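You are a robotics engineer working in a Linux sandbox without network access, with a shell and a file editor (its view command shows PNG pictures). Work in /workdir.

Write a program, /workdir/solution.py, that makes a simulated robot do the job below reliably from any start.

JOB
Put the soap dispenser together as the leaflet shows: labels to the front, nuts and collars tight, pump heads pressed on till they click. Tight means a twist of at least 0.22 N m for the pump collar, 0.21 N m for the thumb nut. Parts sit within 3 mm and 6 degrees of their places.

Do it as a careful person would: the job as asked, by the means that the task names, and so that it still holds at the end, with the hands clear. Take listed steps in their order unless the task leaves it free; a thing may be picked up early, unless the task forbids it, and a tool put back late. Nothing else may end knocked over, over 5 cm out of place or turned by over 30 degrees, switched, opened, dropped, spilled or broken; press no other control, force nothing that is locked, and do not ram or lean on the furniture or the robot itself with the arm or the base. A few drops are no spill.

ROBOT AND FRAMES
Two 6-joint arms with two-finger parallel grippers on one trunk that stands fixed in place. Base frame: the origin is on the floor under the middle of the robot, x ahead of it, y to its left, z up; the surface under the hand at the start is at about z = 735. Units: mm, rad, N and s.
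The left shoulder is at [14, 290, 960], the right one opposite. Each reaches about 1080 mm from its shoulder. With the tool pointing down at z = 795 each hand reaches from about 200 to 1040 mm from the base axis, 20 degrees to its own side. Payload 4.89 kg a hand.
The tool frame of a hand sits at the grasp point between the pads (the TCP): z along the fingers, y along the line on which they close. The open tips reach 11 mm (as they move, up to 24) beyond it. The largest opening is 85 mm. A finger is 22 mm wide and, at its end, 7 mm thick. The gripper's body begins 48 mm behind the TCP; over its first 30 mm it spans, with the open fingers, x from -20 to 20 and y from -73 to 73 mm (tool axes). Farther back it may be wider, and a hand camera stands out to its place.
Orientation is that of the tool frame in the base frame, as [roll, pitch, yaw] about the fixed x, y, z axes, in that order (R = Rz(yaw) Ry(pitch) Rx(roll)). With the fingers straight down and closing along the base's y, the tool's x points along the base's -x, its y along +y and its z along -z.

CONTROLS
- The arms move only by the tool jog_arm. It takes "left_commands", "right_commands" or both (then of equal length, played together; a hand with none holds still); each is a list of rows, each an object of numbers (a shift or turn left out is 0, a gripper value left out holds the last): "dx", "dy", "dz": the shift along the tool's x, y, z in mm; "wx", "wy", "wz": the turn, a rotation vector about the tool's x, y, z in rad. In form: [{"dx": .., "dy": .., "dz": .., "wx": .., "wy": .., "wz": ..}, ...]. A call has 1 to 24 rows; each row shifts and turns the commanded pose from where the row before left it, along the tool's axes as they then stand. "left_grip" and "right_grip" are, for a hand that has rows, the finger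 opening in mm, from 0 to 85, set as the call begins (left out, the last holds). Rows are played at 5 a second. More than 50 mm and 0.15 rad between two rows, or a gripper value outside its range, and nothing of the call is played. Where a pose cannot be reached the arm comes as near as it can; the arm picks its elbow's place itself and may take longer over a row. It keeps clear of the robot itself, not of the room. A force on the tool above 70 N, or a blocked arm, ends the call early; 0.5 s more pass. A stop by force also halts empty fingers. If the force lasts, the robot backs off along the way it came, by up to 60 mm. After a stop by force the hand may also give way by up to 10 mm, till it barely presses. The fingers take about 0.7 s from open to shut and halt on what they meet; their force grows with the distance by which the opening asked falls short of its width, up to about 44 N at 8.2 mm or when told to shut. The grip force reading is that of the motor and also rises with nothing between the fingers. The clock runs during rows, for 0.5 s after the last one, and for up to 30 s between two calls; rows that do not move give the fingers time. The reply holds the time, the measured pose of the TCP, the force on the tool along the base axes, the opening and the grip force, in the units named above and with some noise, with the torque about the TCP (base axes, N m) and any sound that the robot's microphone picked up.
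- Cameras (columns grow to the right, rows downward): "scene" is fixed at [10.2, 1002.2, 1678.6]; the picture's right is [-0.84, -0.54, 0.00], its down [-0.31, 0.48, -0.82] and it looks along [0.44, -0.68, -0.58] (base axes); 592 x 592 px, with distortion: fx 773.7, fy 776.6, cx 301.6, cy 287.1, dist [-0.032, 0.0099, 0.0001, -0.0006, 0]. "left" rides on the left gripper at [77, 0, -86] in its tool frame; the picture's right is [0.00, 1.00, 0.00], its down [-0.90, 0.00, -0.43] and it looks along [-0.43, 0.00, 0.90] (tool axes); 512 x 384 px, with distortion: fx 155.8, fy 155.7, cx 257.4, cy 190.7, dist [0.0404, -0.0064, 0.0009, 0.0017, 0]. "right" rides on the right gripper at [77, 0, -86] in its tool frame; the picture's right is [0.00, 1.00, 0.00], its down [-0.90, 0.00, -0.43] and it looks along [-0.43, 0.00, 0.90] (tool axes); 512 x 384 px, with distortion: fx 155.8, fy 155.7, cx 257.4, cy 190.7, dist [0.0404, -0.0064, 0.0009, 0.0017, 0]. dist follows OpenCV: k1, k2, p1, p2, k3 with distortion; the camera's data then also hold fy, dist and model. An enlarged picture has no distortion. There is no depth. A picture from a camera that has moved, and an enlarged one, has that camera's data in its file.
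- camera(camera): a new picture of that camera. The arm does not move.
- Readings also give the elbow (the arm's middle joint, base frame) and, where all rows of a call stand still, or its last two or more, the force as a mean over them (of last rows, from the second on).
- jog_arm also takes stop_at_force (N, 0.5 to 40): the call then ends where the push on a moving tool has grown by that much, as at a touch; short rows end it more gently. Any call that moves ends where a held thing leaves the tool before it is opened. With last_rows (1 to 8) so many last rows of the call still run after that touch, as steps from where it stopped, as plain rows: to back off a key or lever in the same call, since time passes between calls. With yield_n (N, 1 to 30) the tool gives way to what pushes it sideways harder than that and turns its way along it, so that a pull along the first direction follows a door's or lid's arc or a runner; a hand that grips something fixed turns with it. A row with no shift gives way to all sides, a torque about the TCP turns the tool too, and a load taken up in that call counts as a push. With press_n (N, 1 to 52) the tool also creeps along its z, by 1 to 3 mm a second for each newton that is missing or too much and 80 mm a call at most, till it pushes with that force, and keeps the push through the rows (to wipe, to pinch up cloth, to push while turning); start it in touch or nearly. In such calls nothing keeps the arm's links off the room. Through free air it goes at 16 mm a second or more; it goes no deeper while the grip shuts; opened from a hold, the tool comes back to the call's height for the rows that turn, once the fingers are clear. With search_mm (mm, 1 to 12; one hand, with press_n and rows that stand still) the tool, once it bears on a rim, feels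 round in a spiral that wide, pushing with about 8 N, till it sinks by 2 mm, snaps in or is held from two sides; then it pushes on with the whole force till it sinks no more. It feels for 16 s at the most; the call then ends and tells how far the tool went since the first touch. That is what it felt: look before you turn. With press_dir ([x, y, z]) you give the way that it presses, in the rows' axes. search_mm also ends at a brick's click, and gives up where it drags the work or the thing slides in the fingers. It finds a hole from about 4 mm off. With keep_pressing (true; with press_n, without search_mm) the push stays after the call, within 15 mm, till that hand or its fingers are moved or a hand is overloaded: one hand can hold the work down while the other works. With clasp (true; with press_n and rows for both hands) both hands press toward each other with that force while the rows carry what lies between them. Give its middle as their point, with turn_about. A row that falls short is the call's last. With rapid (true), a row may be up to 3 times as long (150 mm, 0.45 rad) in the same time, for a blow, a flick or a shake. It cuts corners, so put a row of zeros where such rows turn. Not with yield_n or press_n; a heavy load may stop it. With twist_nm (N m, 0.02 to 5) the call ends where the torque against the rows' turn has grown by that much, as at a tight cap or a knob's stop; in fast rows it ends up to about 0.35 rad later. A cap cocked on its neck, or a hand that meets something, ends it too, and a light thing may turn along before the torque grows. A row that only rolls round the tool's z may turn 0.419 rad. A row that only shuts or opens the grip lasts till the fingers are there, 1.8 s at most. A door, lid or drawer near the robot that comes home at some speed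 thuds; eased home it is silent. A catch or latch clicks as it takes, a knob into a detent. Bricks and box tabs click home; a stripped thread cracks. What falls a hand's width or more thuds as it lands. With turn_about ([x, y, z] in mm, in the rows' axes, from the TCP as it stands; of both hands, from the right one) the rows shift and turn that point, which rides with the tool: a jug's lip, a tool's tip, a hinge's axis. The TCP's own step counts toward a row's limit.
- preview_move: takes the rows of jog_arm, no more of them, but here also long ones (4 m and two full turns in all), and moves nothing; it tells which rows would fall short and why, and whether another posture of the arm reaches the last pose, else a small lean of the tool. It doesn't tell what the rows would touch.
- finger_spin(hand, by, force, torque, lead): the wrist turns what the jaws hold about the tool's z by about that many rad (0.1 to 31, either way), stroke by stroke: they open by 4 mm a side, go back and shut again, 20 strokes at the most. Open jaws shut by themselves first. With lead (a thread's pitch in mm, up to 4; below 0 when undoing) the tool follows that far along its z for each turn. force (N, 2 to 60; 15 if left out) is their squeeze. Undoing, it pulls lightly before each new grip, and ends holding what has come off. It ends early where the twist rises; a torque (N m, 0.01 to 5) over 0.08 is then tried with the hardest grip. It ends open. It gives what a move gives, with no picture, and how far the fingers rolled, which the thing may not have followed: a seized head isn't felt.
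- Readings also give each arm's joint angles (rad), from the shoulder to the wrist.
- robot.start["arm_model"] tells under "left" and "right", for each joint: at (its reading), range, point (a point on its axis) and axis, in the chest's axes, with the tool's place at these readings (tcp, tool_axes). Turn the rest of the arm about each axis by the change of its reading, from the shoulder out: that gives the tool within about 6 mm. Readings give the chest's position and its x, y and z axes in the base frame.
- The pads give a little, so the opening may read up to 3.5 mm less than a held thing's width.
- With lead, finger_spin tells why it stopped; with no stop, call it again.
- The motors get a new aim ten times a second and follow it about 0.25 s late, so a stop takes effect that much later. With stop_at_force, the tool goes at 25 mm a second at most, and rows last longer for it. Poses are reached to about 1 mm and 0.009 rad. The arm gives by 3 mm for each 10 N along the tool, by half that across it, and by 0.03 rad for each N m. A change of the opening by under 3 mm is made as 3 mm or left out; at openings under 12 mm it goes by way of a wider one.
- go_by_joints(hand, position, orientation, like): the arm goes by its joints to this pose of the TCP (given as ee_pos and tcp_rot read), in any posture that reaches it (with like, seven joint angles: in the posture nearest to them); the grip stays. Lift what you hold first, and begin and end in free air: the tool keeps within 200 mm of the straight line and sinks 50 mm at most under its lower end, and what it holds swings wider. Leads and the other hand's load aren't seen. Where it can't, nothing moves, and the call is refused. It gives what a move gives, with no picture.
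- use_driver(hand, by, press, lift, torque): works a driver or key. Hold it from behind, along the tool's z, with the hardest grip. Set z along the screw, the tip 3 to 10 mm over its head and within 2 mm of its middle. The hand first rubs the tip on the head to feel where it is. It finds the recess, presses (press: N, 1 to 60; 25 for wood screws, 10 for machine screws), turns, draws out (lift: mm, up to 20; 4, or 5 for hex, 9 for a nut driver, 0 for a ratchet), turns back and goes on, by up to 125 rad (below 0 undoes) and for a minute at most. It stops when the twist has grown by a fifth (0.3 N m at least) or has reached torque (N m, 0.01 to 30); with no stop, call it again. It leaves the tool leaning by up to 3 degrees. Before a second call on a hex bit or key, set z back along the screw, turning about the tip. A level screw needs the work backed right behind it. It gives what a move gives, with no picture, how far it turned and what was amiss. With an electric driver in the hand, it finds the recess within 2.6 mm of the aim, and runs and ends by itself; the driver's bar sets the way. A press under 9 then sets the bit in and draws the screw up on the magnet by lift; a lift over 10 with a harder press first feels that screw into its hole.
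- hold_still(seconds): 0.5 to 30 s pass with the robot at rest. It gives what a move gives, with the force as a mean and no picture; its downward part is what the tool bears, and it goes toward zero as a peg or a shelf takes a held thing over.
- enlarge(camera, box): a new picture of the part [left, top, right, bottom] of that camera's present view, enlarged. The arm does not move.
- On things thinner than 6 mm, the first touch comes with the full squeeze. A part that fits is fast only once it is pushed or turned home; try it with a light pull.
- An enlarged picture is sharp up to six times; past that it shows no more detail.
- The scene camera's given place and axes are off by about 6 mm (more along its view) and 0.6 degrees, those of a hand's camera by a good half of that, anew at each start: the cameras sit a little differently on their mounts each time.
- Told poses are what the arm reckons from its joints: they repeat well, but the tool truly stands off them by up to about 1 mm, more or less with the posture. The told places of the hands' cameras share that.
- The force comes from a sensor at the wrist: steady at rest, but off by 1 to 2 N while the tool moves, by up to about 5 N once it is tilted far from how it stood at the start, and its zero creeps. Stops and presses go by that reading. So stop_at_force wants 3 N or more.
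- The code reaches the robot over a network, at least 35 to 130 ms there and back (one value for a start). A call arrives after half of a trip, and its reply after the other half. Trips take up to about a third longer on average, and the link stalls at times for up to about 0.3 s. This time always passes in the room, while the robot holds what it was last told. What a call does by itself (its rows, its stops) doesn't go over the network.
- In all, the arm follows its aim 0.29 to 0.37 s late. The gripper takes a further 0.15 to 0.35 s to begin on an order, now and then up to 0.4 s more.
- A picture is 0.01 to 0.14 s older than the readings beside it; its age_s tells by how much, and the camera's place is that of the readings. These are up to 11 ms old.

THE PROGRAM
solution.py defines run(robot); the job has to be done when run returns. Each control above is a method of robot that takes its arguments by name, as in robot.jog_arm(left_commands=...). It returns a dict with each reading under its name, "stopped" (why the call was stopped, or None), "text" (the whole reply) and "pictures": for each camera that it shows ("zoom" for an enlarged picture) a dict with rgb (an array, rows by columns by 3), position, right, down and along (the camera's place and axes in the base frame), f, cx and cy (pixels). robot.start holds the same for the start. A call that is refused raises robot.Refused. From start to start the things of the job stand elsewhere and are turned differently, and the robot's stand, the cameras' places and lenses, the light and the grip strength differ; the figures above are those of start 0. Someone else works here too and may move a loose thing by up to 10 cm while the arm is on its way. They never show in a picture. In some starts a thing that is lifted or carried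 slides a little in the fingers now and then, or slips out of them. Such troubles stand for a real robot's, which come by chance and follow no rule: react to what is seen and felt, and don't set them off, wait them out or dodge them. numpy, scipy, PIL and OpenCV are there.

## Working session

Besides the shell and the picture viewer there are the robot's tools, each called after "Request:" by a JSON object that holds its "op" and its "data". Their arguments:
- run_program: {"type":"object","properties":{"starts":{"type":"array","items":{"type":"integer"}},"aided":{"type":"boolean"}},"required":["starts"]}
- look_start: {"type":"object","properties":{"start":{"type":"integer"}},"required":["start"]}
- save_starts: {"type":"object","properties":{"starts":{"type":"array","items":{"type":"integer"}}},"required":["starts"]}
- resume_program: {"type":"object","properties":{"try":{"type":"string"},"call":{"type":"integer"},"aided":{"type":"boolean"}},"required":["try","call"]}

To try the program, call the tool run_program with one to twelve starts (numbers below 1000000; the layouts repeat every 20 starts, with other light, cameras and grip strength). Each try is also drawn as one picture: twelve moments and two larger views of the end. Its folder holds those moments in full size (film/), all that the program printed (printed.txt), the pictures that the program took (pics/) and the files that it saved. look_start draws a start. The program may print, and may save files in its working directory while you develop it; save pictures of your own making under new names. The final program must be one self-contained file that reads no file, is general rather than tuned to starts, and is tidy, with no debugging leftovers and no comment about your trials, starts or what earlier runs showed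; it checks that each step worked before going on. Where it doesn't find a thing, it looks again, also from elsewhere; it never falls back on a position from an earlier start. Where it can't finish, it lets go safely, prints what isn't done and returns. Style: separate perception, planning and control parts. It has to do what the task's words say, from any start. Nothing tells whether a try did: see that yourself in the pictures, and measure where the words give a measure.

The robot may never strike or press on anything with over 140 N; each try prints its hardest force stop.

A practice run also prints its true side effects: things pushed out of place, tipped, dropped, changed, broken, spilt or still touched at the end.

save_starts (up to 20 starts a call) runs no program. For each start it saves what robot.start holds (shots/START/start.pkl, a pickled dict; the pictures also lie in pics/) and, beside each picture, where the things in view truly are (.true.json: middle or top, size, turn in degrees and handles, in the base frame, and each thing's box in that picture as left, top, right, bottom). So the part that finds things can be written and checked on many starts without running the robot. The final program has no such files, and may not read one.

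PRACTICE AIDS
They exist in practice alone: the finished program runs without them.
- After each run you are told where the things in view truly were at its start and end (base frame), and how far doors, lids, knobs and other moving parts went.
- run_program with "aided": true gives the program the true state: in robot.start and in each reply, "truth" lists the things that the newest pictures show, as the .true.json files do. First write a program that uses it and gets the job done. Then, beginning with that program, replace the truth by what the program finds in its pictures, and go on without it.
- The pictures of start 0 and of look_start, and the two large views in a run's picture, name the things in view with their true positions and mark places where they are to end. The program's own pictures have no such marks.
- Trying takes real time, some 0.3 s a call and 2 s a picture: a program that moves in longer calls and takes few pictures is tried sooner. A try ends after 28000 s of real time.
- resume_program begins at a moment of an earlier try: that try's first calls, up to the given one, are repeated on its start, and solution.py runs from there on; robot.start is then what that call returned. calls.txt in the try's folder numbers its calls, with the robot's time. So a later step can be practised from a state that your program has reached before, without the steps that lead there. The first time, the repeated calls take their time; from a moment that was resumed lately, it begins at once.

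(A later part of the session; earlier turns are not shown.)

```bash
cd /workdir && cat src/40_world.py src/70_scout.py src/60_arm.py
```

```text
# =============================================================================
# Perception: what is known of the work place
# =============================================================================

BLANK, PRINTED = 0.07, 0.115  # the contrasts that tell a blank face and a printed one
CERTAIN = 0.43                # the score from which close views show a part for certain


class Part:
    def __init__(self, kind, tint=""):
        self.kind, self.tint = kind, tint
        self.pose = None      # None while its place isn't known
        self.lost_at = None   # where it went missing
        self.seat = None      # set once it rests on the stand
        self.clicked = False
        self.blank = set()    # sides that were seen to bear no print
        self.front_known = kind.face is None
        self.misses = []      # poses of the tool in which the fingers didn't get hold of it

    def __str__(self):
        return f"{self.tint} {self.kind.name}" if self.tint in COLOURS else self.kind.name

    @property
    def body(self):
        return Body(self.kind.shape, self.pose, self.tint)

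    @property
    def sides(self):
        """By side, its pose if that side bore the print. A part that stands isn't taken to be upside down."""
        poses = [self.pose @ twin for twin in self.kind.face.twins]
        return {side: pose for side, pose in enumerate(poses) if side == 0 or pose[2, 2] > -0.99}

    def adopt(self, matches, least):
        """Takes the part to be at the first of the matches, if that is good enough; tells whether it is."""
        if matches and matches[0].score >= least:
            self.pose = face_out(self.kind, matches[0].pose)
        return self.pose is not None

    def forget_front(self):
        self.blank, self.front_known = set(), self.kind.face is None

    def lose(self, point):
        self.pose, self.seat, self.lost_at, self.clicked = None, None, point, False
        self.forget_front()


def merged(bodies):
    whole = Shape([])
    for body in bodies:
        whole = whole.joined(body.shape, body.pose)
    return whole


class World:
    def __init__(self):
        self.bench, self.stand = Part(BENCH), Part(STAND, "black")
        self.parts = [Part(seat.kind, seat.tint) for seat in SEATS]
        self.bar = next(part for part in self.parts if part.kind is BAR)

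    @property
    def mounted(self):
        return [part for part in self.parts if part.seat]

    @property
    def missing(self):
        """What hasn't been found, large things first, since they explain most of a picture."""
        return sorted((part for part in (self.stand, *self.parts) if part.pose is None),
                      key=lambda part: -part.kind.shape.radius)

    def bodies(self, *without):
        if self.bench.pose is None:
            return []
        known = [part for part in (self.bench, self.stand, *self.parts) if part.pose is not None]
        return [Body(SURROUNDINGS, self.bench.pose)] + [part.body for part in known if part not in without]

    def obstacles(self, *without):
        return merged([Body(TABLE_TOP, np.eye(4)), *self.bodies(*without)])

    def things(self, *without):
        """What rises above the board and the table."""
        return merged([Body(FIXTURES, self.bench.pose), *self.bodies(self.bench, *without)])

    def assembly(self):
        shape = STAND.shape
        for part in self.mounted:
            shape = shape.joined(part.kind.shape, inverse(self.stand.pose) @ part.pose)
        return Body(shape, self.stand.pose)

    def base_of(self, seat):
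        return next((part for part in self.mounted
                     if part.kind.name == seat.kind.sits_on and part.seat.place[0] == seat.place[0]), None)

    def seat_pose(self, seat):
        pose, base = self.stand.pose @ shift(seat.place), self.base_of(seat)
        return placed(pose, np.r_[base.pose[:2, 3], pose[2, 3]]) if base else pose

    def off_seat(self, part, seat):
        """How far a part is from the seat: to the side, upward and by turn."""
        seated = aligned(part.kind, self.seat_pose(seat), part.pose)
        *aside, height = origin(part.pose - seated)
        return length(aside), height, gap(part.pose, seated)[1]

    def rests_on(self, part, seat):
        """Whether a part lies on the seat, the right way round and ready to be fastened."""
        aside, height, angle = self.off_seat(part, seat)
        return part.front_known and aside < 4 and -2 < height < part.kind.proud + 3 and angle < 4 * DEG

    def parts_for(self, seat):
        return [part for part in self.parts
                if (part.kind, part.tint) == (seat.kind, seat.tint) and part.seat in (None, seat)]

    def vacant(self, part, poses):
        """The poses that no other part of that kind takes up."""
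        others = [other for other in self.parts if other.kind is part.kind and other is not part]
        return [pose for pose in poses if all(other.pose is None or gap(pose, other.pose)[0] > 30 for other in others)]

    def nests(self, part):
        return self.vacant(part, [self.bench.pose @ shift(nest) for nest in part.kind.nests])

    def level(self, points):
        """The height of the board or the table under each point."""
        local = apply(inverse(self.bench.pose), points)
        return np.where((abs(local[..., 0]) < 420) & (abs(local[..., 1] - 85) < 140), BOARD, TABLE)

    def spots(self, centre, reach, step):
        """Places on the board or the table round a point."""
        spots = centre + lattice(reach, step)
        spots[:, 2] = self.level(spots)
        return spots

    def perches(self, centre, reach, step):
        """Places round a point on which a fallen part may lie, the tops of other things included."""
        supports = merged([Body(TABLE_TOP, np.eye(4)), *self.bodies()[1:]])
        spots = supports.tops(np.r_[centre[:2], TABLE + 200] + lattice(reach, step))
        return spots[self.obstacles().distance(spots + 3 * Z) > 0]

    def follow_stand(self, views):
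        """Finds the stand anew, with all that is on it."""
        covers = self.bodies(self.stand, *self.mounted)
        match = find_near(views, STAND, self.assembly(), covers, 115, 0.6)[0]
        if match.score < STAND.clear:
            return False
        motion = match.pose @ inverse(self.stand.pose)
        for part in (self.stand, *self.mounted):
            part.pose = motion @ part.pose
        return True

    def follow(self, part, views, reach=None):
        """Finds a part anew close to where it was."""
        kind = part.kind
        yaw_reach = 0.6 if reach is None else reach / kind.shape.radius
        reach = reach or min(115, kind.shape.radius)
        for match in find_near(views, kind, part.body, self.bodies(part), reach, yaw_reach):
            distance = gap(match.pose, part.pose)[0]
            if match.score < kind.clear * (0.7 if distance < 4 else 1):
                continue
            if distance > 12:
                if part is not self.bench and not self.possible(part, views, [match]):
                    continue
                part.forget_front()
            part.pose = match.pose
            self.read_front(part, views)
            return True
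        return False

    def read_front(self, part, views, by_exclusion=False):
        """Tells the front of a tag or bottle by its print or, at need, by all other sides being blank."""
        if part.front_known:
            return
        sides, covers, printed = part.sides, self.bodies(part), set()
        for view, side in itertools.product(views, sides):
            contrast = view.print_contrast(sides[side], part.kind.face, covers)
            if contrast is not None and not BLANK < contrast < PRINTED:
                (printed if contrast >= PRINTED else part.blank).add(side)
        if part.blank >= set(sides):
            part.blank = set()
        fronts = printed if printed or len(sides) > 1 and not by_exclusion else set(sides) - part.blank
        if len(fronts) == 1:
            part.pose, part.front_known = sides[fronts.pop()], True

    def in_place(self, part, views):
        """Matches for a part in its nests and, if it has been handled, on its seats."""
        kind, poses, covers = part.kind, self.nests(part), self.bodies()
        if part.lost_at is not None:
            seats = self.vacant(part, [self.seat_pose(seat) for seat in SEATS if seat.kind is kind])
            heights = np.linspace(0, kind.proud, round(kind.proud / 1.5) + 1)
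            poses += [raised(pose, height) for pose in seats for height in heights]
        return [match for pose in poses
                for match in polish(views, part.body, [Match(1, pose)], kind.grain, covers, 1, 0.2)]

    def sightings(self, part, views, spots, ups):
        """Where the pictures may show a part, in its place or resting on one of the spots; best first."""
        kind, covers = part.kind, self.bodies()
        rough = [match for view in views for up in ups
                 for match in candidates(view, kind, part.body.at(resting(kind, up)), spots, covers)]
        rough = [Match(certainty(views, part.body.at(pose), covers, kind.grain), pose)
                 for _, pose in self.possible(part, views, rough)]
        loose = self.possible(part, views, polish(views, part.body, rough, kind.grain, covers, 12))
        return distinct([Match(certainty(views, part.body.at(pose), covers), pose)
                         for _, pose in self.in_place(part, views) + loose], 12, 0)

    def pin_down(self, part, views, sighting):
        """Finds out from close views just how a part lies that was sighted there; tells whether it is there."""
        kind, body, covers = part.kind, part.body.at(sighting.pose), self.bodies()
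        spots = self.perches(body.points.mean(0), 15 + 0.3 * kind.shape.radius, kind.grain)
        level = self.sightings(part, views, spots, kind.ups)
        matches = level[:1]
        for sureness, pose in self.possible(part, views, find_askew(views, kind, body, covers)):
            same = [match.pose for match in level if body.at(pose).overhang(match.pose) < 2.5]
            matches.append(Match(sureness, same[0]) if same else Match(sureness - 0.05, pose))
        if part.adopt(distinct(matches, 1, 0), CERTAIN):
            self.read_front(part, views)
        return part.pose is not None

    def possible(self, part, views, matches):
        """The matches that don't put the part inside something else, or where its colour isn't seen."""
        obstacles, kept = self.obstacles(part, self.bench), []
        for match in sorted(matches, key=lambda match: -match.score)[:300]:
            body = part.body.at(match.pose)
            inner = (body.points[::4] + body.middle) / 2
            shares = [view.tint_at(part.tint, inner).mean() for view in views if part.tint]
            sunk = (obstacles.distance(inner) < 0) | (inner[:, 2] < self.level(inner))
            if sunk.mean() < 0.05 and max(shares, default=1) > 0.3:
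                kept.append(match)
        return kept
# =============================================================================
# Control: moving about and looking round
# =============================================================================

CALIBRATION_VIEWS = (  # the hand's yaw, the bar's place in the tool's frame, and how much of it is looked at
    (-1.7, (-38, 50, 170), 150), (0, (-38, 70, 170), 150), (0, (-38, -70, 170), 150), (1.7, (-38, -50, 170), 150),
    (np.pi, (0, 0, 95), 70), (0, (0, 0, 95), 70))
SURVEY = {"left": ((0, 100), (-330, -30), (-380, 170)), "right": ((280, 80),)}  # in the bench's frame
USUAL_AREAS = {STAND: (0, 120, 110), BOTTLE: (-350, 50, 350), NUT: (-300, 40, 200), COLLAR: (-300, 40, 200)}
OTHER_AREA = (300, 70, 170)
WHOLE_TABLE = [(x, y) for x in (-540, -280, -20, 240, 480) for y in (-180, 170)]
LEANING = [turn(angle * X)[:3, 2] for angle in np.radians((30, 60, 120, 150))]  # own directions that point up
HINT = 0.4  # the share of a clear score from which a sighting is worth a closer look


def lost(part, trouble):
    """Marks a part as one that has to be looked for, and returns the setback that this is."""
    part.lose(part.body.middle)
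    return Setback(f"the {part} {trouble}")


class Scout:
    """Takes the arms from place to place, one at a time, and keeps the world model up to date."""

    def __init__(self, robot):
        self.world = World()
        self.arms = {side: Arm(robot, side) for side in ("left", "right")}
        self.planner = Planner(self.world, {side: arm.chain for side, arm in self.arms.items()})

    def travel(self, arm, goal, opening=None):
        for other in self.arms.values():
            if other is not arm and goal is not arm.chain.home and gap(other.pose, other.chain.home)[0] > 20:
                self.travel(other, other.chain.home)
        balls = arm.balls(max(arm.opening, opening or 0))
        route = self.planner.route(arm.side, arm.aim, goal, balls, self.world.obstacles(arm.part), 35 if arm.part else 48)
        arm.follow(route, opening)

    def view(self, point, radius, distance=230, sight=(0.3, 0, -1), sides=("left", "right")):
        """Takes an empty hand to where it sees the point, and looks."""
        starts = {side: self.arms[side].pose for side in sides}
        side, pose = self.planner.viewpoint(point, distance, np.array(sight, float), starts)
        arm = self.arms[side]
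        self.travel(arm, pose, None if arm.part else 85)
        return arm.look(point, radius)

    def overview(self, x, y, sides=("left", "right")):
        return self.view(apply(self.world.bench.pose, (x, y, 0)), 265, 430, (0.2, 0, -1), sides)

    def survey(self):
        """Calibrates both cameras on the lock bar, then finds the bench and all that lies on and round it."""
        world, views = self.world, []
        for side, arm in self.arms.items():
            if not arm.calibrated:
                self.calibrate(arm)
            if world.bench.pose is None:
                level = placed(world.bar.pose, np.r_[world.bar.pose[:2, 3], BOARD])
                world.bench.pose = level if level[0, 1] > 0 else level @ turn(np.pi * Z)
            views += [self.overview(x, y, [side]) for x, y in SURVEY[side]]
        world.follow(world.bench, [views[0], views[-1]])
        for part in world.missing:
            part.adopt(self.usual_sightings(part, views), 1.1 * part.kind.clear)
        for part in world.missing:
            if not self.examine(part, self.usual_sightings(part, views), 2):
                self.search(part)
        if world.stand.pose is None:
            raise GiveUp("the stand is nowhere to be seen")
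        for part in world.parts:
            if part.pose is not None:
                world.read_front(part, views)

    def usual_sightings(self, part, views):
        """Where the pictures may show a part in the area in which such parts are laid out."""
        world, kind = self.world, part.kind
        x, y, reach = USUAL_AREAS.get(kind, OTHER_AREA)
        centre = apply(world.bench.pose, (x, y, 0))
        views = [view for view in views if length((origin(view.pose) - centre)[:2]) < reach + 120] or views
        if kind.nests:
            return distinct(world.in_place(part, views), 3, 0)
        return world.sightings(part, views, world.spots(centre, reach, kind.grain), kind.ups if kind is BOTTLE else [Z])

    def calibrate(self, arm):
        """Finds out how the camera sits on the hand from views of the lock bar, which is flat and sharp-edged."""
        mirror, bar = arm.chain.mirror, self.world.bar
        for x, y in ((600, 200), (560, 0), (680, 300), (500, -100)):
            self.travel(arm, shift(x, y * mirror, TABLE + 395) @ turn(-0.15 * Y) @ DOWN, 85)
            view = arm.look(np.array([x, y * mirror, BOARD]), 1000)
            spots = (x, 0, BOARD + BAR.nests[0][2]) + lattice(330, BAR.grain)
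            rough = candidates(view, BAR, bar.body.at(np.eye(4)), spots, ())
            if not (matches := polish([view], bar.body, rough, BAR.grain, (), 8, 0.7)) or matches[0].score < BAR.clear:
                continue
            match, views = matches[0], []
            for yaw, seen_at, radius in CALIBRATION_VIEWS:
                hand = turn(mirror * yaw * Z) @ DOWN
                self.travel(arm, placed(hand, origin(match.pose) - hand[:3, :3] @ seen_at))
                views.append(arm.look(origin(match.pose), radius))
            mount, body = calibrate(views, bar.body.at(match.pose))
            if all(score([view], body) > BAR.clear for view in views):
                arm.mount, arm.calibrated, bar.pose = mount, True, body.pose
                return
        raise Setback("the lock bar wasn't found")

    def search(self, part):
        """Looks for a part where it went missing, then all over the table; tells whether it was found."""
        world, kind, doubtful = self.world, part.kind, []
        if part.lost_at is not None:
            centre = np.r_[part.lost_at[:2], BOARD + 30]
            views = [self.view(centre, 190, 330, sight) for sight in STEREO[:3]]
            spots = world.perches(centre, 180, kind.grain)
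            if any(self.examine(part, world.sightings(part, views, spots, ups), 3) for ups in (kind.ups, LEANING)):
                return True
        for x, y in WHOLE_TABLE:
            views = [self.overview(x + offset, y) for offset in (-70, 70)]
            spots = world.spots(apply(world.bench.pose, (x, y, 0)), 240, kind.grain)
            sightings = world.sightings(part, views, spots, kind.ups)
            if self.examine(part, [sighting for sighting in sightings if sighting.score >= kind.clear], 2):
                return True
            doubtful += [sighting for sighting in sightings if sighting.score < kind.clear]
        return self.examine(part, doubtful, 6)

    def examine(self, part, sightings, count):
        """Takes a close look at that many of the likeliest places; tells whether the part is at one of them."""
        places = []
        for sighting in sorted(sightings, key=lambda match: -match.score):
            place = part.body.at(sighting.pose).middle
            if sighting.score < HINT * part.kind.clear or len(places) == count:
                break
            if all(length(place - other) > 25 for other in places):
                places.append(place)
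                radius = 1.2 * part.kind.shape.radius + 15
                views = [self.view(place, radius, 240, sight) for sight in self.planner.clear_sights(place)]
                if self.world.pin_down(part, views, sighting):
                    return True
        return False

    def find_front(self, part):
        """Looks at a part from its sides till its front is known."""
        self.world.read_front(part, [])
        for attempt in range(6):
            if part.front_known:
                return
            normals = [-pose[:3, 1] for side, pose in part.sides.items() if side not in part.blank]
            normals.sort(key=lambda normal: normal[0])
            corner = sum(normals[:2])
            facing = corner if attempt < 2 and length(corner) > 0.5 else normals[attempt % len(normals)]
            view = self.view(part.body.middle, 1.6 * part.kind.shape.radius, 240, -unit(facing) - 1.1 * Z)
            if not self.world.follow(part, [view]):
                raise lost(part, "isn't where it was")
            self.world.read_front(part, [view], by_exclusion=attempt >= 2)
        if not part.front_known:
            part.forget_front()
            raise Setback(f"the front of the {part} can't be made out")

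    def find_stand(self, arm, point):
        """Updates the stand's pose from where the arm is, and returns a close view of a point on the stand."""
        stand = self.world.stand
        views = [arm.look(stand.body.middle, 170), arm.look(point, 40)]
        if arm.part:
            for view in views:
                view.blinds.append(arm.load)
        if not self.world.follow_stand(views):
            for sight in ((0.3, 0, -1), (0.2, 0.4, -1), (0.2, -0.4, -1)):
                view = self.view(stand.body.middle, 260, 360, sight, [arm.side])
                view.blinds += [arm.load] if arm.part else []
                if self.world.follow_stand([view]):
                    return None
            raise Setback("the stand can't be made out")
        return views[1]
# =============================================================================
# Control: one arm with its hand and camera
# =============================================================================

STIFFNESS = 3.3  # N for each mm by which a hand is told to go into something, at most


def row(start, end):
    step = inverse(start) @ end
    return dict(zip(("dx", "dy", "dz", "wx", "wy", "wz"), map(float, (*origin(step), *turn_of(step)))))


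class Arm:
    def __init__(self, robot, side):
        self.robot, self.side = robot, side
        chest = shift(robot.start["chest position"])
        self.chain = Chain(robot.start["arm_model"][side], chest)
        self.lens = robot.start["pictures"][side]
        self.mount, self.calibrated, self.grey = np.eye(4), False, None
        self.part = self.grasp = self.hold = None  # what it holds, how, and the part's pose in the tool's frame
        self.tare, self.clicked = 0.0, False       # the force before the last approach, and a click since then
        self.read(robot.start)
        self.aim = self.first_pose = self.pose

    def read(self, reply):
        self.reply = reply
        self.pose = shift(self.reading("ee_pos")) @ turn(Rotation.from_euler("xyz", self.reading("tcp_rot")).as_rotvec())
        self.opening, self.torque = self.reading("grip_width"), self.reading("wrist_torque")[2]
        self.force = self.reading("contact_force")[2] - self.tare
        self.clicked |= bool(re.search("heard:.*(snap|click)", reply.get("text") or ""))

    def reading(self, name):
        return self.reply[f"{self.side}_{name}"]

    @property
    def load(self):
        return self.part.body.at(self.pose @ self.hold)

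    def balls(self, opening):
        """Points and balls that cover the hand and its load."""
        balls = hand_balls(round(opening))
        if self.part:
            points = apply(self.hold, self.part.kind.shape.points[::3])
            balls = np.vstack([balls, np.column_stack([points, np.zeros(len(points))])])
        return balls

    def play(self, path, opening=None, **options):
        """Goes through the poses; tells whether it got to the end."""
        if opening is not None:
            options[f"{self.side}_grip"] = float(np.clip(opening, 0, 85))
        for first in range(0, len(path), 24):
            poses = [self.aim, *path[first:first + 24]]
            rows = [row(start, end) for start, end in itertools.pairwise(poses)]
            try:
                self.read(self.robot.jog_arm(**{f"{self.side}_commands": rows}, **options))
            except self.robot.Refused as refusal:
                raise Setback(f"a move was refused: {refusal}") from refusal
            self.aim = self.pose if self.reply["stopped"] else poses[-1]
            if self.part and self.opening < self.grasp.width - 6:
                part, middle, self.part = self.part, self.load.middle, None
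                part.lose(middle)
                raise Setback(f"the {part} slipped out of the fingers")
            if self.reply["stopped"]:
                return False
        return True

    def follow(self, path, opening=None):
        """Goes through poses in free air."""
        if not self.play(path, opening):
            raise Setback(f"the {self.side} arm was stopped: {self.reply['stopped']}")
        distance, angle = gap(self.pose, self.aim)
        if distance > 2 or angle > 0.012:
            self.aim = self.pose
        if distance > 10:
            raise Setback(f"the {self.side} arm fell short of its goal")

    def move(self, goal, step=30, opening=None):
        self.follow(self.chain.line(self.aim, goal, step), opening)

    def settle(self, goal):
        """Gets ready for an approach: goes to a pose and trims out what it misses it by. Returns that trim."""
        self.follow(self.chain.line(self.aim, goal, 20) + [goal])
        trim = shift(origin(goal) - origin(self.pose))
        self.play([trim @ self.aim])
        self.tare, self.force, self.clicked = self.tare + self.force, 0.0, False
        return self.aim @ inverse(goal)

    def feel(self, goal, force, step=3):
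        """Goes straight toward the goal till it pushes with that force; tells whether it met something."""
        start = self.aim
        if self.play(self.chain.line(start, goal, step), stop_at_force=force):
            return False
        way = origin(goal) - origin(start)
        on_line = between(start, goal, np.clip((origin(self.pose) - origin(start)) @ way / max(way @ way, 1e-6), 0, 1))
        if gap(on_line, self.pose)[0] < 2:
            self.aim = on_line
        return True

    def push(self, force, lowest):
        """Bears straight down till something clicks, with that force at most and no lower than that height."""
        for _ in range(20):
            if self.clicked or self.force > force - 2 or self.pose[2, 3] < lowest:
                return
            step = np.clip((force - self.force) / STIFFNESS, 1.2, 3)
            self.play([raised(self.aim, -step / 2), raised(self.aim, -step)])

    def twist(self, angle, step, lead, torque):
        """Screws the hand forward (lead: mm a radian) till the torque grows by that much; tells whether it never did."""
        count = max(1, int(np.ceil(abs(angle) / step - 1e-6)))
        advance = turn(angle / count * Z) @ shift(angle / count * lead * Z)
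        return self.play([self.aim @ np.linalg.matrix_power(advance, index + 1) for index in range(count)], twist_nm=torque)

    def grip(self, opening):
        self.play([self.aim], opening)

    def look(self, point, radius):
        """A picture that is enlarged as far as a ball round the point allows."""
        lens = self.lens
        offset = apply(self.first_pose @ inverse(self.pose), point) - lens["position"]
        depth = max(offset @ lens["along"], 30)
        slope = np.array([offset @ lens["right"], offset @ lens["down"]]) / depth
        size = np.array(lens["rgb"].shape[1::-1])
        half = size * np.clip(lens["f"] * radius / depth * np.sqrt(1 + slope @ slope) / size[1], 1 / 12, 1 / 2)
        centre = np.clip(lens["f"] * slope + (lens["cx"], lens["cy"]), half, size - half)
        reply = self.robot.enlarge(camera=self.side, box=[float(edge) for edge in (*centre - half, *centre + half)])
        view = View(reply["pictures"]["zoom"], self.mount, self.grey, [Body(hand_shape(round(self.opening)), self.pose)])
        self.grey = view.grey
        return view
```

```bash
cd /workdir && cat src/20_kit.py; cat dev/story.sh dev/sum.sh
```

```text
# =============================================================================
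# The kit: what the parts look like, how they may be held and where they belong.
# A part's frame has its origin under the part, z up and -y to the front.
# =============================================================================

TABLE = 735.0
BOARD = TABLE + 12
TABLE_FRONT = 400  # nothing is set down nearer to the robot
SLACK = 12         # by how much the open fingers are wider than a part
DOWN = turn(np.pi * Y)
COLUMNS = (-78, 0, 78)
POSTS = (-135, 135)
STORES = (225, 300, 375)
COLOURS = ("green", "orange", "purple")
ALL_ROUND = tuple(range(0, 360, 15))
SQUARE = (0, 90, 180, 270)
LEANS = (0, -15, 15, -30, 30, -45, 45)


def fingertip(opening):
    """How far the fingertips reach beyond the tool's origin."""
    return np.sqrt(57.15 ** 2 - (opening / 2 - 4.9) ** 2) - 32.7


class Grasp(NamedTuple):
    tool: np.ndarray  # in the part's frame
    width: float
    cost: float
    aside: float      # how far the closing fingers draw the part along the tool's y

    @property
    def opening(self):
        return self.width + 2 * abs(self.aside) + SLACK


SHUT = Grasp(np.eye(4), -SLACK, 0, 0)  # the fingers stay shut


def grasps(width, tips, sides, tilts, advance=0.0, cost=0.0, aside=0.0, roll=0):
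    """Grasps from several sides and tilts (degrees) whose fingers keep to the room they take when held straight."""
    found = []
    for side, tilt in itertools.product(np.radians(sides), np.radians(tilts)):
        sin, cos = np.sin(tilt), np.cos(tilt)
        corner = shift(-np.sign(sin) * (11 * (1 - abs(cos)) + advance), 0, np.sign(cos) * 11 * abs(sin))
        tool = shift(tips) @ turn(side * Z) @ corner @ turn(tilt * Y) @ DOWN @ shift(-fingertip(width) * Z)
        found.append(Grasp(tool @ turn(roll * DEG * Z) @ shift(aside * Y), width, cost + abs(aside) / 4, aside))
    return found


def wheel_grasps(diameter, height):
    """The ways to take a round part that stands upright, upside down or on its rim."""
    middle = (0, 0, height / 2 - 11)
    return (grasps(diameter, (0, 0, 2.5), ALL_ROUND, LEANS)
            + grasps(diameter, (0, 0, height - 2.5), ALL_ROUND, (-135, 135, 180))
            + grasps(diameter, middle, ALL_ROUND, (-90, 90), -4, 1)
            + grasps(height, middle, ALL_ROUND, (-90, 90), -4, 1, roll=90))


class Face(NamedTuple):
    """The print that tells which way round a part is."""
    middle: tuple
    width: float
    height: float
    ink: int      # 1 if it is lighter than its ground, -1 if darker
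    twins: tuple  # the turns that leave the part the same but for its print


@dataclass(frozen=True, eq=False)
class Kind:
    name: str
    shape: Shape
    grain: float = 1.6       # step in which its outline is looked for
    clear: float = 0.5       # score from which it counts as seen
    looks_alike: int = 1     # turns about z that leave its shape the same; 0 if it is round
    face: Face = None        # the print that marks its front
    ups: tuple = (Z,)        # own directions that point up in the ways it can rest
    nests: tuple = ()        # places on the bench that are made to hold it
    grasps: tuple = ()
    entry: float = 0.0       # height over its seat at which it begins to go in
    sits_on: str = ""        # the part that it is centred on, if not the stand
    peek: float = 0.0        # how far aside it has to be held for the seat to be seen past it
    fall: float = 0.0        # height over its seat at which the fingers have to let go
    push: float = 6.0        # N with which it is put in
    push_on: float = 0.0     # N with which it is pushed on once it is in, so that it holds by itself
    proud: float = 0.0       # height over its seat at which it rests before it is fastened
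    pitch: float = 0.0       # of its thread
    torque: float = 0.0      # N m that make it tight

    @property
    def lead(self):
        return self.pitch / (2 * np.pi)


def fixtures_shape():
    """The pump rack, tag holders, bar rests and pegs. The bench's origin lies on the board between the rests."""
    solids = [Box((300, 180, 120), (222, 40, 6))]
    solids += [Box((x, 180, 58), (16, 40, 117)) for x in (197, 403)]
    solids += [Box((x, 180, 3), (24, 76, 6)) for x in (197, 403)]
    solids += [Box((x, 0, 4), (54, 13, 8)) for x in STORES]
    solids += [Box((x, 0, 5), (8, 60, 10)) for x in (-110, 110)]
    solids += [disc(3.5, 0, 10, x, 95, rims=()) for x in STORES]
    return Shape(solids, 10)


def stand_shape():
    solids = [Box((0, -5, 6), (304, 94, 12), 1.0)]
    solids += [Box((x, 0, 27), (61.5, 61.5, 30)) for x in COLUMNS]
    solids += [Box((x, -38.8, 18), (53.6, 12.6, 12)) for x in COLUMNS]
    solids += [disc(7.5, 12, 117.5, x) for x in POSTS] + [disc(4, 117.5, 138, x, fillet=1) for x in POSTS]
    return Shape(solids, 5)


def hole(radius, height, x=0.0, facing=1):
    return circle_rows(np.array([x, 0, height]), radius, facing, 2.5, hole=True)


TABLE_TOP = Shape([Box((0, 0, TABLE - 100), (4000, 4000, 200))])
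FIXTURES = fixtures_shape()
SURROUNDINGS = Shape([  # the two walls, the leaflet and its easel, in the bench's frame
    Box((0, 545, 300), (3000, 200, 2000)), Box((760, 0, 300), (200, 3000, 2000)),
    Box((0, 299, 180), (424, 12, 304), lean=(-0.507, 0, 0)), Box((0, 338, 16), (524, 190, 56))], 200)

BENCH = Kind("bench", Shape([Box((0, 85, -6), (840, 280, 12)), *FIXTURES.solids], 10), grain=5, clear=0.33)
STAND = Kind("stand", stand_shape(), grain=4.5, clear=0.4)
TAG = Kind(
    "name tag", Shape([Box((0, 0, 17), (46, 5, 34))], 2),
    face=Face((0, -2.5, 23), 36, 12, 1, (np.eye(4), shift(34 * Z) @ DOWN)),
    ups=(-Y, Z), nests=tuple((x, 0, 0) for x in STORES), entry=12,
    grasps=grasps(46, (0, -5, 16), (90, 270), LEANS)
    + grasps(46, (0, 0, 9), (90, 270), (-45, -32, 32, 45), -9.5, 2)
    + grasps(46, (0, 0, 6), (90, 270), (-90, 90), -9.5, 2)
    + grasps(34, (0, 0, 6), (90, 270), (-90, 90), -9.5, 2, roll=90))
BOTTLE = Kind(
    "bottle", Shape([Box((0, 0, 52.5), (54, 54, 105), 4.8), disc(11.9, 105, 133, rims=(1,))], 3, [hole(9, 133)]),
    face=Face((0, -27, 72), 36, 38, -1, tuple(turn(yaw * Z) for yaw in np.radians(SQUARE))),
    grain=3.5, clear=0.42, looks_alike=4, ups=(Z, Y), entry=30,
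    grasps=grasps(24, (0, 0, 110), ALL_ROUND, LEANS) + grasps(54, (0, 0, 46), SQUARE, (-90, 90), 6)
    + grasps(54, (0, 0, 62), SQUARE, (-120, -55, -45, -35, 35, 45, 55, 120), 8))
BAR = Kind(
    "lock bar", Shape([Box((0, 0, 2.5), (300, 40, 5))], 5,
                      [hole(13.7, 5, x) for x in COLUMNS] + [hole(4.8, 5, x) for x in POSTS]),
    grain=4.5, looks_alike=2, nests=((0, 0, 10),), entry=27.5, peek=110, fall=6.5,
    grasps=[grasp for x, aside in ((0, 0), (-39, 0), (39, 0), (0, -15), (0, 15)) for tips, cost in ((-6, 0), (1, 6))
            for grasp in grasps(40, (x, 0, tips), (0, 180), (0,), cost=cost, aside=aside)])
NUT = Kind(
    "thumb nut", Shape([disc(8.7, 0, 4), disc(14, 4, 15.3, rims=(-1,)), disc(13.6, 15.3, 16, rims=(1,))], 2,
                       [hole(4.5, 16), hole(4.5, 0, facing=-1)]),
    looks_alike=0, ups=(Z, -Z, X), entry=15.5, proud=7.6, pitch=1.25, torque=0.21, grasps=wheel_grasps(28, 16))
COLLAR = Kind(
    "pump collar", Shape([disc(17, 0, 19.2, rims=(-1,)), disc(16.5, 19.2, 20, rims=(1,))], 2,
                         [hole(8, 20), hole(12.5, 0, facing=-1)]),
    looks_alike=0, ups=(Z, -Z, X), entry=34, sits_on="dip pump", proud=8.55, pitch=2.8, torque=0.22,
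    grasps=wheel_grasps(34, 20))
PUMP = Kind(
    "dip pump", Shape([disc(3, 0, 84, rims=(-1,)), disc(7.5, 88, 119, rims=()), disc(12, 119, 120.5),
                       disc(7, 120.5, 136), disc(4, 136, 154)], 2),
    clear=0.4, looks_alike=0, ups=((0.997, 0, 0.075),), nests=tuple((x, 180, 4) for x in STORES),
    entry=119, sits_on="bottle",
    grasps=grasps(14, (0, 0, 122.5), ALL_ROUND, LEANS, -1) + grasps(15, (0, 0, 92), ALL_ROUND, (-90, 90), -5, 1))
HEAD = Kind(
    "pump head", Shape([disc(13, 11.7, 23, fillet=1.5), disc(8.5, 0, 11.7, rims=(-1,)),
                        Rod((0, -12, 18.2), (0, -35.8, 18.2), 3.4, rims=()),
                        Rod((0, -35.8, 18.2), (0, -41, 11.4), 3.4, rims=(1,))], 2),
    ups=(Z, -Z, (0.909, 0.211, 0.359), (-0.909, 0.211, 0.359), -Y),
    entry=12, sits_on="dip pump", push=15, push_on=21, proud=5,
    grasps=grasps(26, (0, 0, 6), [side + off for side in (90, 270) for off in (-20, 20, -30, 30)], LEANS)
    + grasps(26, (0, 0, 6), (90, 270), LEANS, cost=2)
    + grasps(26, (0, 0, 11.5), [side + off for side in (90, 270) for off in (0, -30, 30)], LEANS[:3], cost=2.5)
    + grasps(26, (0, 0, 2), (30, 150), (45,), -7.5, 3) + grasps(26, (0, 0, 2), (210, 330), (-45,), -7.5, 3)
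    + grasps(26, (0, 0, 21), [side + off for side in (90, 270) for off in (0, -25, 25)], (-135, 135, -125, 125, 180))
    + grasps(23, (0, 0, 0.5), ALL_ROUND, (-90, 90), -10, 2, roll=90))


def mountable(kind, poses):
    """Whether a part that rests like that can go straight to its seat, without being stood upright first."""
    return (poses[..., 2, 2] > 0.9) | (kind is TAG)


def face_out(kind, pose):
    """A tag is printed on both faces: the one that looks up, or toward the robot, counts as its front."""
    return pose @ turn(np.pi * Z) if kind is TAG and pose[:3, 1] @ (-0.3, 0, 1) > 0 else pose


def equivalents(kind, pose):
    """The poses in which a part is as good as in that one."""
    count = 1 if kind.face else kind.looks_alike or len(ALL_ROUND)
    return np.array([pose @ turn(2 * np.pi * index / count * Z) for index in range(count)])


def aligned(kind, goal, pose):
    """The equivalent of the goal that takes the least turn from that pose."""
    offset = inverse(goal) @ pose
    yaw = np.arctan2(offset[1, 0] - offset[0, 1], offset[0, 0] + offset[1, 1])
    if kind.looks_alike:
        period = 2 * np.pi / (1 if kind.face else kind.looks_alike)
        yaw = period * round(yaw / period)
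    return goal @ turn(yaw * Z)


class Seat(NamedTuple):
    kind: Kind
    tint: str
    place: tuple  # in the stand's frame


LEAFLET = (
    [Seat(TAG, tint, (x, -38.9, 12)) for tint, x in zip(COLOURS, COLUMNS)],
    [Seat(BOTTLE, tint, (x, 0, 12)) for tint, x in zip(COLOURS, COLUMNS)],
    [Seat(BAR, "", (0, 0, 117.7))],
    [Seat(NUT, "brass", (x, 0, 122.7)) for x in POSTS],
    [Seat(PUMP, "white", (x, 0, 26.5)) for x in COLUMNS],
    [Seat(COLLAR, "grey", (x, 0, 131)) for x in COLUMNS],
    [Seat(HEAD, "black", (x, 0, 169)) for x in COLUMNS],
)
SEATS = [seat for step in LEAFLET for seat in step]


@lru_cache
def hand_shape(opening):
    """The hand as far as it blocks its own camera's view."""
    tip, half = fingertip(opening), opening / 2
    pads = [Box((0, side * (half + 6.5), tip - 20), (24, 15, 43)) for side in (-1, 1)]
    links = [Box((0, side * (half + 25), tip - 65), (42, 54, 66)) for side in (-1, 1)]
    return Shape(pads + links + [Box((0, 0, -70), (44, 90, 70))])


@lru_cache
def hand_balls(opening):
    """Points and balls (x, y, z, radius) that cover the hand."""
    tip, half = fingertip(opening), opening / 2
    profile = ((0, 0), (7, 0), (13.5, 4), (13.5, 12), (13.5, 22), (13.5, 32), (0, 8), (0, 16), (0, 24))
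    balls = [(x, half + out, tip - up, 0) for x in np.linspace(-11, 11, 5) for out, up in profile]
    balls += [(x, y, z, 15) for x in (-6, 6) for y, z in np.linspace((half + 14, tip - 44), (52, -68), 4)]
    balls += [(0, 22, -72, 23), (-42, 11, -86, 14), (-42, 11, -103, 14)]
    balls += [(x, -y, z, radius) for x, y, z, radius in balls]
    balls += [(0, 0, -72, 23), (84, 0, -91, 23), (60, 0, -103, 14)] + [(0, 0, z, 45) for z in range(-112, -290, -35)]
    return np.array(balls)
#!/bin/bash
for d in /workdir/runs/$1*; do echo "== $(basename $d) $(grep ^real $d/printed.txt)"; grep -nE "^(DROP|SHOVE|PICK|SET_DOWN|Trying|Giving|.*Error)|PIN|sight #" $d/printed.txt | sed -E 's/ real [0-9]+//; s/yaw //g; s/tilt //g; s/Trying again: the/>/; s/\.[0-9]([ )])/\1/g' | grep -v "slipped" | cut -c1-${2:-210} | sed -n "${3:-1,60}p"; done
#!/bin/bash
for d in /workdir/runs/$1_start*; do echo "== $(basename $d) mounts $(grep -c ^MOUNT $d/printed.txt) snaps $(grep -c snap $d/printed.txt) $(grep ^real $d/printed.txt) h $(grep 'final height' $d/printed.txt | awk '{printf "%.2f ",$3}') T $(grep 'final height' $d/printed.txt | grep -oE 'Mz[-0-9.]+' | cut -c3- | tr '\n' ' ')"; grep -nE "SHORT|Trying|Giving|Error|heard: [^s]|Not done|passed|SLID" $d/printed.txt | cut -c1-${2:-170} | awk -F: '{k=$0; sub(/^[0-9]+:/,"",k); if(k!=p) print; p=k}' | head -${3:-10}; done
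```

```bash
cd /workdir && bash dev/sum.sh 027; cat dev/trace.py
```

```text
== 027_start200 mounts 18 snaps 3 real 1725 h 0.07 0.04 0.00 0.08 0.03  T 0.41 0.30 0.41 0.51 0.38 
== 027_start201 mounts 18 snaps 3 real 1771 h 0.01 0.03 0.07 0.08 0.00  T 0.37 0.37 0.52 0.42 0.39 
== 027_start202 mounts 18 snaps 3 real 1646 h 0.07 0.08 0.06 0.00 0.06  T 0.35 0.35 0.50 0.37 0.42 
== 027_start203 mounts 18 snaps 3 real 1711 h 0.06 0.04 0.00 0.05 0.06  T 0.34 0.36 0.42 0.44 0.38 
== 027_start207 mounts 18 snaps 3 real 1718 h 0.06 0.05 0.00 0.04 0.06  T 0.35 0.36 0.45 0.39 0.48 
== 027_start208 mounts 18 snaps 3 real 1818 h 0.03 0.05 0.00 0.03 0.06  T 0.33 0.36 0.39 0.41 0.34 
496:Trying again: the pump collar isn't where it should be.
== 027_start209 mounts 19 snaps 3 real 2065 h 0.06 0.07 0.00 0.00 0.00  T 0.35 0.35 0.45 0.47 0.37 
171:Trying again: the orange bottle slipped out of the fingers.
278:Trying again: the purple bottle doesn't go in.
== 027_start211 mounts 18 snaps 3 real 1754 h 0.02 0.07 0.00 0.08 0.06  T 0.35 0.35 0.41 0.52 0.46 
== 027_start214 mounts 18 snaps 3 real 1703 h 0.05 0.04 0.00 0.00 0.04  T 0.32 0.37 0.33 0.34 0.35 
== 027_start218 mounts 18 snaps 3 real 1609 h 0.07 0.08 0.00 0.00 0.01  T 0.35 0.36 0.39 0.42 0.40 


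# ---- development trace (not part of the final program) ----
import time as _time, pickle as _pickle, traceback as _tb, os as _os
np.set_printoptions(precision=2, suppress=True, linewidth=200)
def heading(v): return float(np.arctan2(v[1], v[0]))
_N = [0, 0]; _IMS = []; _T0 = _time.time(); _A = []
def _pp(T): return '(%.1f %.1f %.1f yaw %.1f tilt %.1f)' % (*origin(T), heading(T[:3, 0]) / DEG, angle_between(T[:3, 2], Z) / DEG)
def _draw(v, items, covers, text):
    im = (255 * (v.rgb[:, :, ::-1] / 255.) ** .7).astype(np.uint8).copy()
    for b in items:
        for p in v.project(v.outline(b, covers)[0]): cv2.circle(im, tuple(np.round(p * 16).astype(int)), 8, (0, 0, 255), -1, cv2.LINE_AA, 4)
    _N[1] += 1
    cv2.putText(im, '%d/%d %s' % (_N[1], _N[0], text), (4, 14), 0, .5, (255, 0, 0), 1, cv2.LINE_AA)
    _IMS.append((_N[1], _N[0], text, cv2.imencode('.jpg', im, [1, 85])[1].tobytes()))
    return _N[1]
_TRUTH = []; _LAST = ['']
def _true(kind, b):
    c = [t for t in _TRUTH if kind.name.split()[-1] in t['name'].split()[-1]]
    if not c: return ''
    t = min(c, key=lambda t: length(t['centre'] - b.middle))
    return 'TRUE d%s yaw %s tilt %s' % (t['centre'] - b.middle, t['yaw'], t['tilt'])
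class _Robot:
    def __init__(s, r): s.r = r; s.start = r.start; s.Refused = r.Refused
    def __getattr__(s, name):
        def call(**k):
            a = _A[0].fitter.arm if _A else None; fell = False
            if name == 'jog_arm' and _FUSE and a.part and len(k) == 1 and a.side + '_commands' in k:
                c, g = a.side + '_commands', a.side + '_grip'; _FUSE[0] -= len(k[c])
                if _FUSE[0] < 0:
                    s.r.jog_arm(**{c: k[c][:max(1, len(k[c]) + _FUSE.pop())]}); s.r.jog_arm(**{c: [{'dx': 0}], g: a.grasp.width + 4}); _N[0] += 2
                    k = {c: [{'dx': 0}], g: a.grasp.width - SQUEEZE}; print('DROP', a.part); fell = True
            r = getattr(s.r, name)(**k); _N[0] += 1
            if fell: r['stopped'] = 'the held thing left the tool'
            if name == 'enlarge': _TRUTH[:] = (lambda t: t['things'] if isinstance(t, dict) else t)(r.get('truth') or []) + (_TRUTH if _LAST[0] == 'enlarge' else [])
            _LAST[0] = name
            if name == 'jog_arm':
                a = 'left' if 'left_commands' in k else 'right'
                heard = [l for l in r['text'].split('\n') if 'heard' in l]
                opts = {x.split('_')[-1]: round(y, 2) for x, y in k.items() if 'comm' not in x}
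                print('    #%d t%.0f %s n%d %s p%s F%s Mz%.2f w%.1f g%.0f %s %s' % (_N[0], r['time_s'], a[0], len(k[a + '_commands']), opts or '', r[a + '_ee_pos'], r[a + '_contact_force'], r[a + '_wrist_torque'][2], r[a + '_grip_width'], r[a + '_gripper_force'], ('STOP ' + r['stopped'].split('): ')[-1][:50]) if r['stopped'] else '', heard or ''))
            return r
        return call
def _wrap(cls, name, after):
    f = getattr(cls, name)
    def g(self, *a, **k):
        return after(f, self, *a, **k)
    setattr(cls, name, g)
_near = find_near
def find_near(views, kind, body, covers, reach, yaw_reach, **o):
    ms = _near(views, kind, body, covers, reach, yaw_reach, **o); m = ms[0]
    n = [_draw(v, [body.at(m.pose)], covers, '%s %.2f' % (kind.name, m.score)) for v in views] if yaw_reach else ''
    print('  near', kind.name, n, 'score %.2f' % m.score, _pp(m.pose), 'moved', origin(m.pose) - origin(body.pose), '%.1f' % (gap(m.pose, body.pose)[1] / DEG), _true(kind, Body(kind.shape, m.pose)))
    return ms
_inhand = find_in_hand; _HAND = []
def find_in_hand(view, load, ways):
    m = _inhand(view, load, ways); kind = _A[0].fitter.arm.part.kind; _HAND.append((_N[0], kind.name, load.tint, load.pose, ways)); _pickle.dump(_HAND, open('hand.pkl', 'wb'))
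    print('  inhand', kind.name, _draw(view, [load.at(m.pose)], (), 'hand %s %.2f' % (kind.name, m.score)), 'score %.2f was %.2f' % (m.score, score([view], load, (), .1)), origin(m.pose - load.pose), _true(kind, load))
    return m
def _pin(f, self, part, views, sighting):
    t = _time.process_time(); _keep(); r = f(self, part, views, sighting); b = part.body.at(part.pose if r else _BEST[0].pose if _BEST else sighting.pose)
    print('  PIN #%d' % _N[0], part, r, 'from %.2f' % sighting.score, _pp(sighting.pose), 'to %.2f' % (_BEST[0].score if _BEST else 0), _pp(b.pose), [_draw(v, [b], self.bodies(part), 'pin %s' % part) for v in views], _true(part.kind, b), 'cpu %.0f' % (_time.process_time() - t))
    return r
_wrap(World, 'pin_down', _pin); _BEST = []
def _adopt(f, self, matches, least):
    _BEST[:] = matches[:1]; r = f(self, matches, least)
    if least != self.kind.clear: print('  adopt', self, r, [round(m.score, 2) for m in matches[:4]], _pp(matches[0].pose) if matches else '')
    return r
_wrap(Part, 'adopt', _adopt)
def _sight(f, self, part, views, spots, ups):
    t = _time.process_time(); ms = f(self, part, views, spots, ups)
    if part.lost_at is not None and np.ptp(spots[:, 0]) > 200: print('  sight #%d' % _N[0], part, [(round(m.score, 2), *part.body.at(m.pose).middle.round().astype(int).tolist()) for m in ms[:4]], [_draw(v, [part.body.at(m.pose) for m in ms[:1]], (), 'search %s' % part) for v in views], [(x['centre'], x['tilt']) for x in _TRUTH[:16] if x['name'].split()[-1] == part.kind.name.split()[-1]], 'cpu %.0f' % (_time.process_time() - t))
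    return ms
_wrap(World, 'sightings', _sight)
def _wind(f, self, part, grasp):
    r = f(self, part, grasp); print('   final height', self.world.off_seat(part, part.seat)[1], 'Mz%.2f' % self.arm.torque); return r
_wrap(Fitter, 'wind_down', _wind)
def _say(f, self, *a, **k):
    print(f.__name__.upper(), '#%d' % _N[0], *[_pp(x) if isinstance(x, np.ndarray) and x.shape == (4, 4) else '%s w%d tilt %.0f' % (x.side, x.grasp.width, angle_between(x.grasp.tool[:3, 2], -Z) / DEG) if isinstance(x, Transfer) else (x.kind.name, x.place) if isinstance(x, Seat) else x if isinstance(x, Part) else '' for x in a], 'real %.0f' % (_time.time() - _T0))
    if f.__name__ in ('pick', 'screw', 'press', 'search', 'shove'): _keep()
    return f(self, *a, **k)
for _n in ('pick', 'mount', 'set_down', 'screw', 'press', 'shove'):
    if hasattr(Fitter, _n): _wrap(Fitter, _n, _say)
def _play(f, self, path, *a, **k):
    r = f(self, path, *a, **k)
    if r and gap(self.pose, self.aim)[0] > 8 and len(path) > 2: print('  SHORT', _pp(self.aim), _pp(self.pose), [l for l in self.reply['text'].split('\n') if not l.startswith(('left_', 'right_', 'time_s', 'chest'))], self.reading('joint angles'))
    return r
_wrap(Arm, 'play', _play)
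_cal = calibrate; _CAL = []
def calibrate(views, body):
    _CAL.append(([dict(rgb=v.rgb, focal=v.focal, centre=v.centre, pose=v.pose.copy(), grey=v.grey, tool=v.blinds[0].pose) for v in views], body.pose))
    m, b = _cal(views, body); print('  calib', origin(m), turn_of(m) / DEG, _pp(b.pose), [round(score([v], b), 2) for v in views]); _pickle.dump(_CAL, open('cal.pkl', 'wb'))
    return m, b
for _n in ('search',): _wrap(Scout, _n, _say)
_STATES = {}
_SEATS = [s for st in LEAFLET for s in st]
def _keep():
    if not _A: return
    a = _A[0]; w = a.world
    _STATES[_N[0]] = copy.deepcopy(([{**{k: v for k, v in vars(p).items() if k != 'kind'}, 'seat': None if p.seat is None else _SEATS.index(p.seat)} for p in (w.bench, w.stand, *w.parts)], {s: (x.mount, x.grey) for s, x in a.scout.arms.items()}, [_SEATS.index(s) for s in a.done]))
def _init(f, self, robot):
    f(self, robot); _A.append(self)
    if _RESUME:
        parts, arms, done = _pickle.loads(_RESUME); w = self.world; self.done = {_SEATS[i] for i in done}
        for p, d in zip((w.bench, w.stand, *w.parts), parts): vars(p).update(d); p.seat = None if p.seat is None else _SEATS[p.seat]
        for s, x in self.scout.arms.items(): x.mount, x.grey = arms[s]
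        self.scout.survey = lambda: None
_wrap(Assembler, '__init__', _init)
_FUSE = []; _RNG = []
def _closein(f, self, tool, grasp, part):
    f(self, tool, grasp, part); _FUSE[:] = []
    if not _RNG: _RNG.append(np.random.default_rng(int(self.arm.grey.sum() * 1000 + self.arm.first_pose[0, 3])))
    if _DROPS.get(part.kind.name.split()[-1], 0) > 0 and part.seat is None and part.lost_at is None:
        _DROPS[part.kind.name.split()[-1]] -= 1; _FUSE.append(int(_RNG[0].integers(1, 15 + part.kind.entry / 15)))
_wrap(Fitter, 'close_in', _closein)
def _nofuse(f, self): _FUSE[:] = []; return f(self)
_wrap(Fitter, 'check_hold', _nofuse)
_run = run
def run(robot):
    if _RESUME: robot.start['pictures'] = {s: robot.camera(camera=s)['pictures'][s] for s in ('left', 'right')}; robot.start.update(_pickle.loads(_MODEL)); _N[0] = _CALL + 2
    try: _run(_Robot(robot))
    except BaseException: print(_tb.format_exc())
    _keep()
    _pickle.dump(_IMS, open('ims.pkl', 'wb')); _pickle.dump(_STATES, open('states.pkl', 'wb'))
    print('real %.0f' % (_time.time() - _T0)); print('.' * 2600)
if 'steps' in _DROPS: LEAFLET = LEAFLET[:_DROPS['steps']]
def _fill(f, self, waiting):
    try: return f(self, waiting)
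    except GiveUp as e:
        if not _DROPS: raise
        print('Giving up (harness goes on):', e); waiting.pop(); return _fill(f, self, waiting)
_wrap(Assembler, 'fill_all', _fill)
def _persist(f, self, action, *a):
    try: return f(self, action, *a)
    except GiveUp as e:
        if not _DROPS or not a or a[0][0].kind not in (TAG, NUT): raise
        print('Giving up (harness goes on):', e)
_wrap(Assembler, 'persist', _persist)
if _DROPS: PATIENCE = 10
```

```bash
cd /workdir && grep -nE "purple bottle" runs/027_start208/printed.txt | cut -c1-220 | head -40; ls runs/027_start208
```

```text
34:  adopt purple bottle True [0.84, 0.64, np.float64(0.11), np.float64(0.09)] (491.6 489.2 762.0 yaw -109.3 tilt 90.0)
189:PICK #176 purple bottle left w54 tilt 90 real 474
209:PICK #194 purple bottle left w54 tilt 35 real 502
228:PICK #211 purple bottle left w24 tilt 0 real 525
cal.pkl
calls.txt
film
film.png
hand.pkl
ims.pkl
pics
printed.txt
solution.py
states.pkl
```

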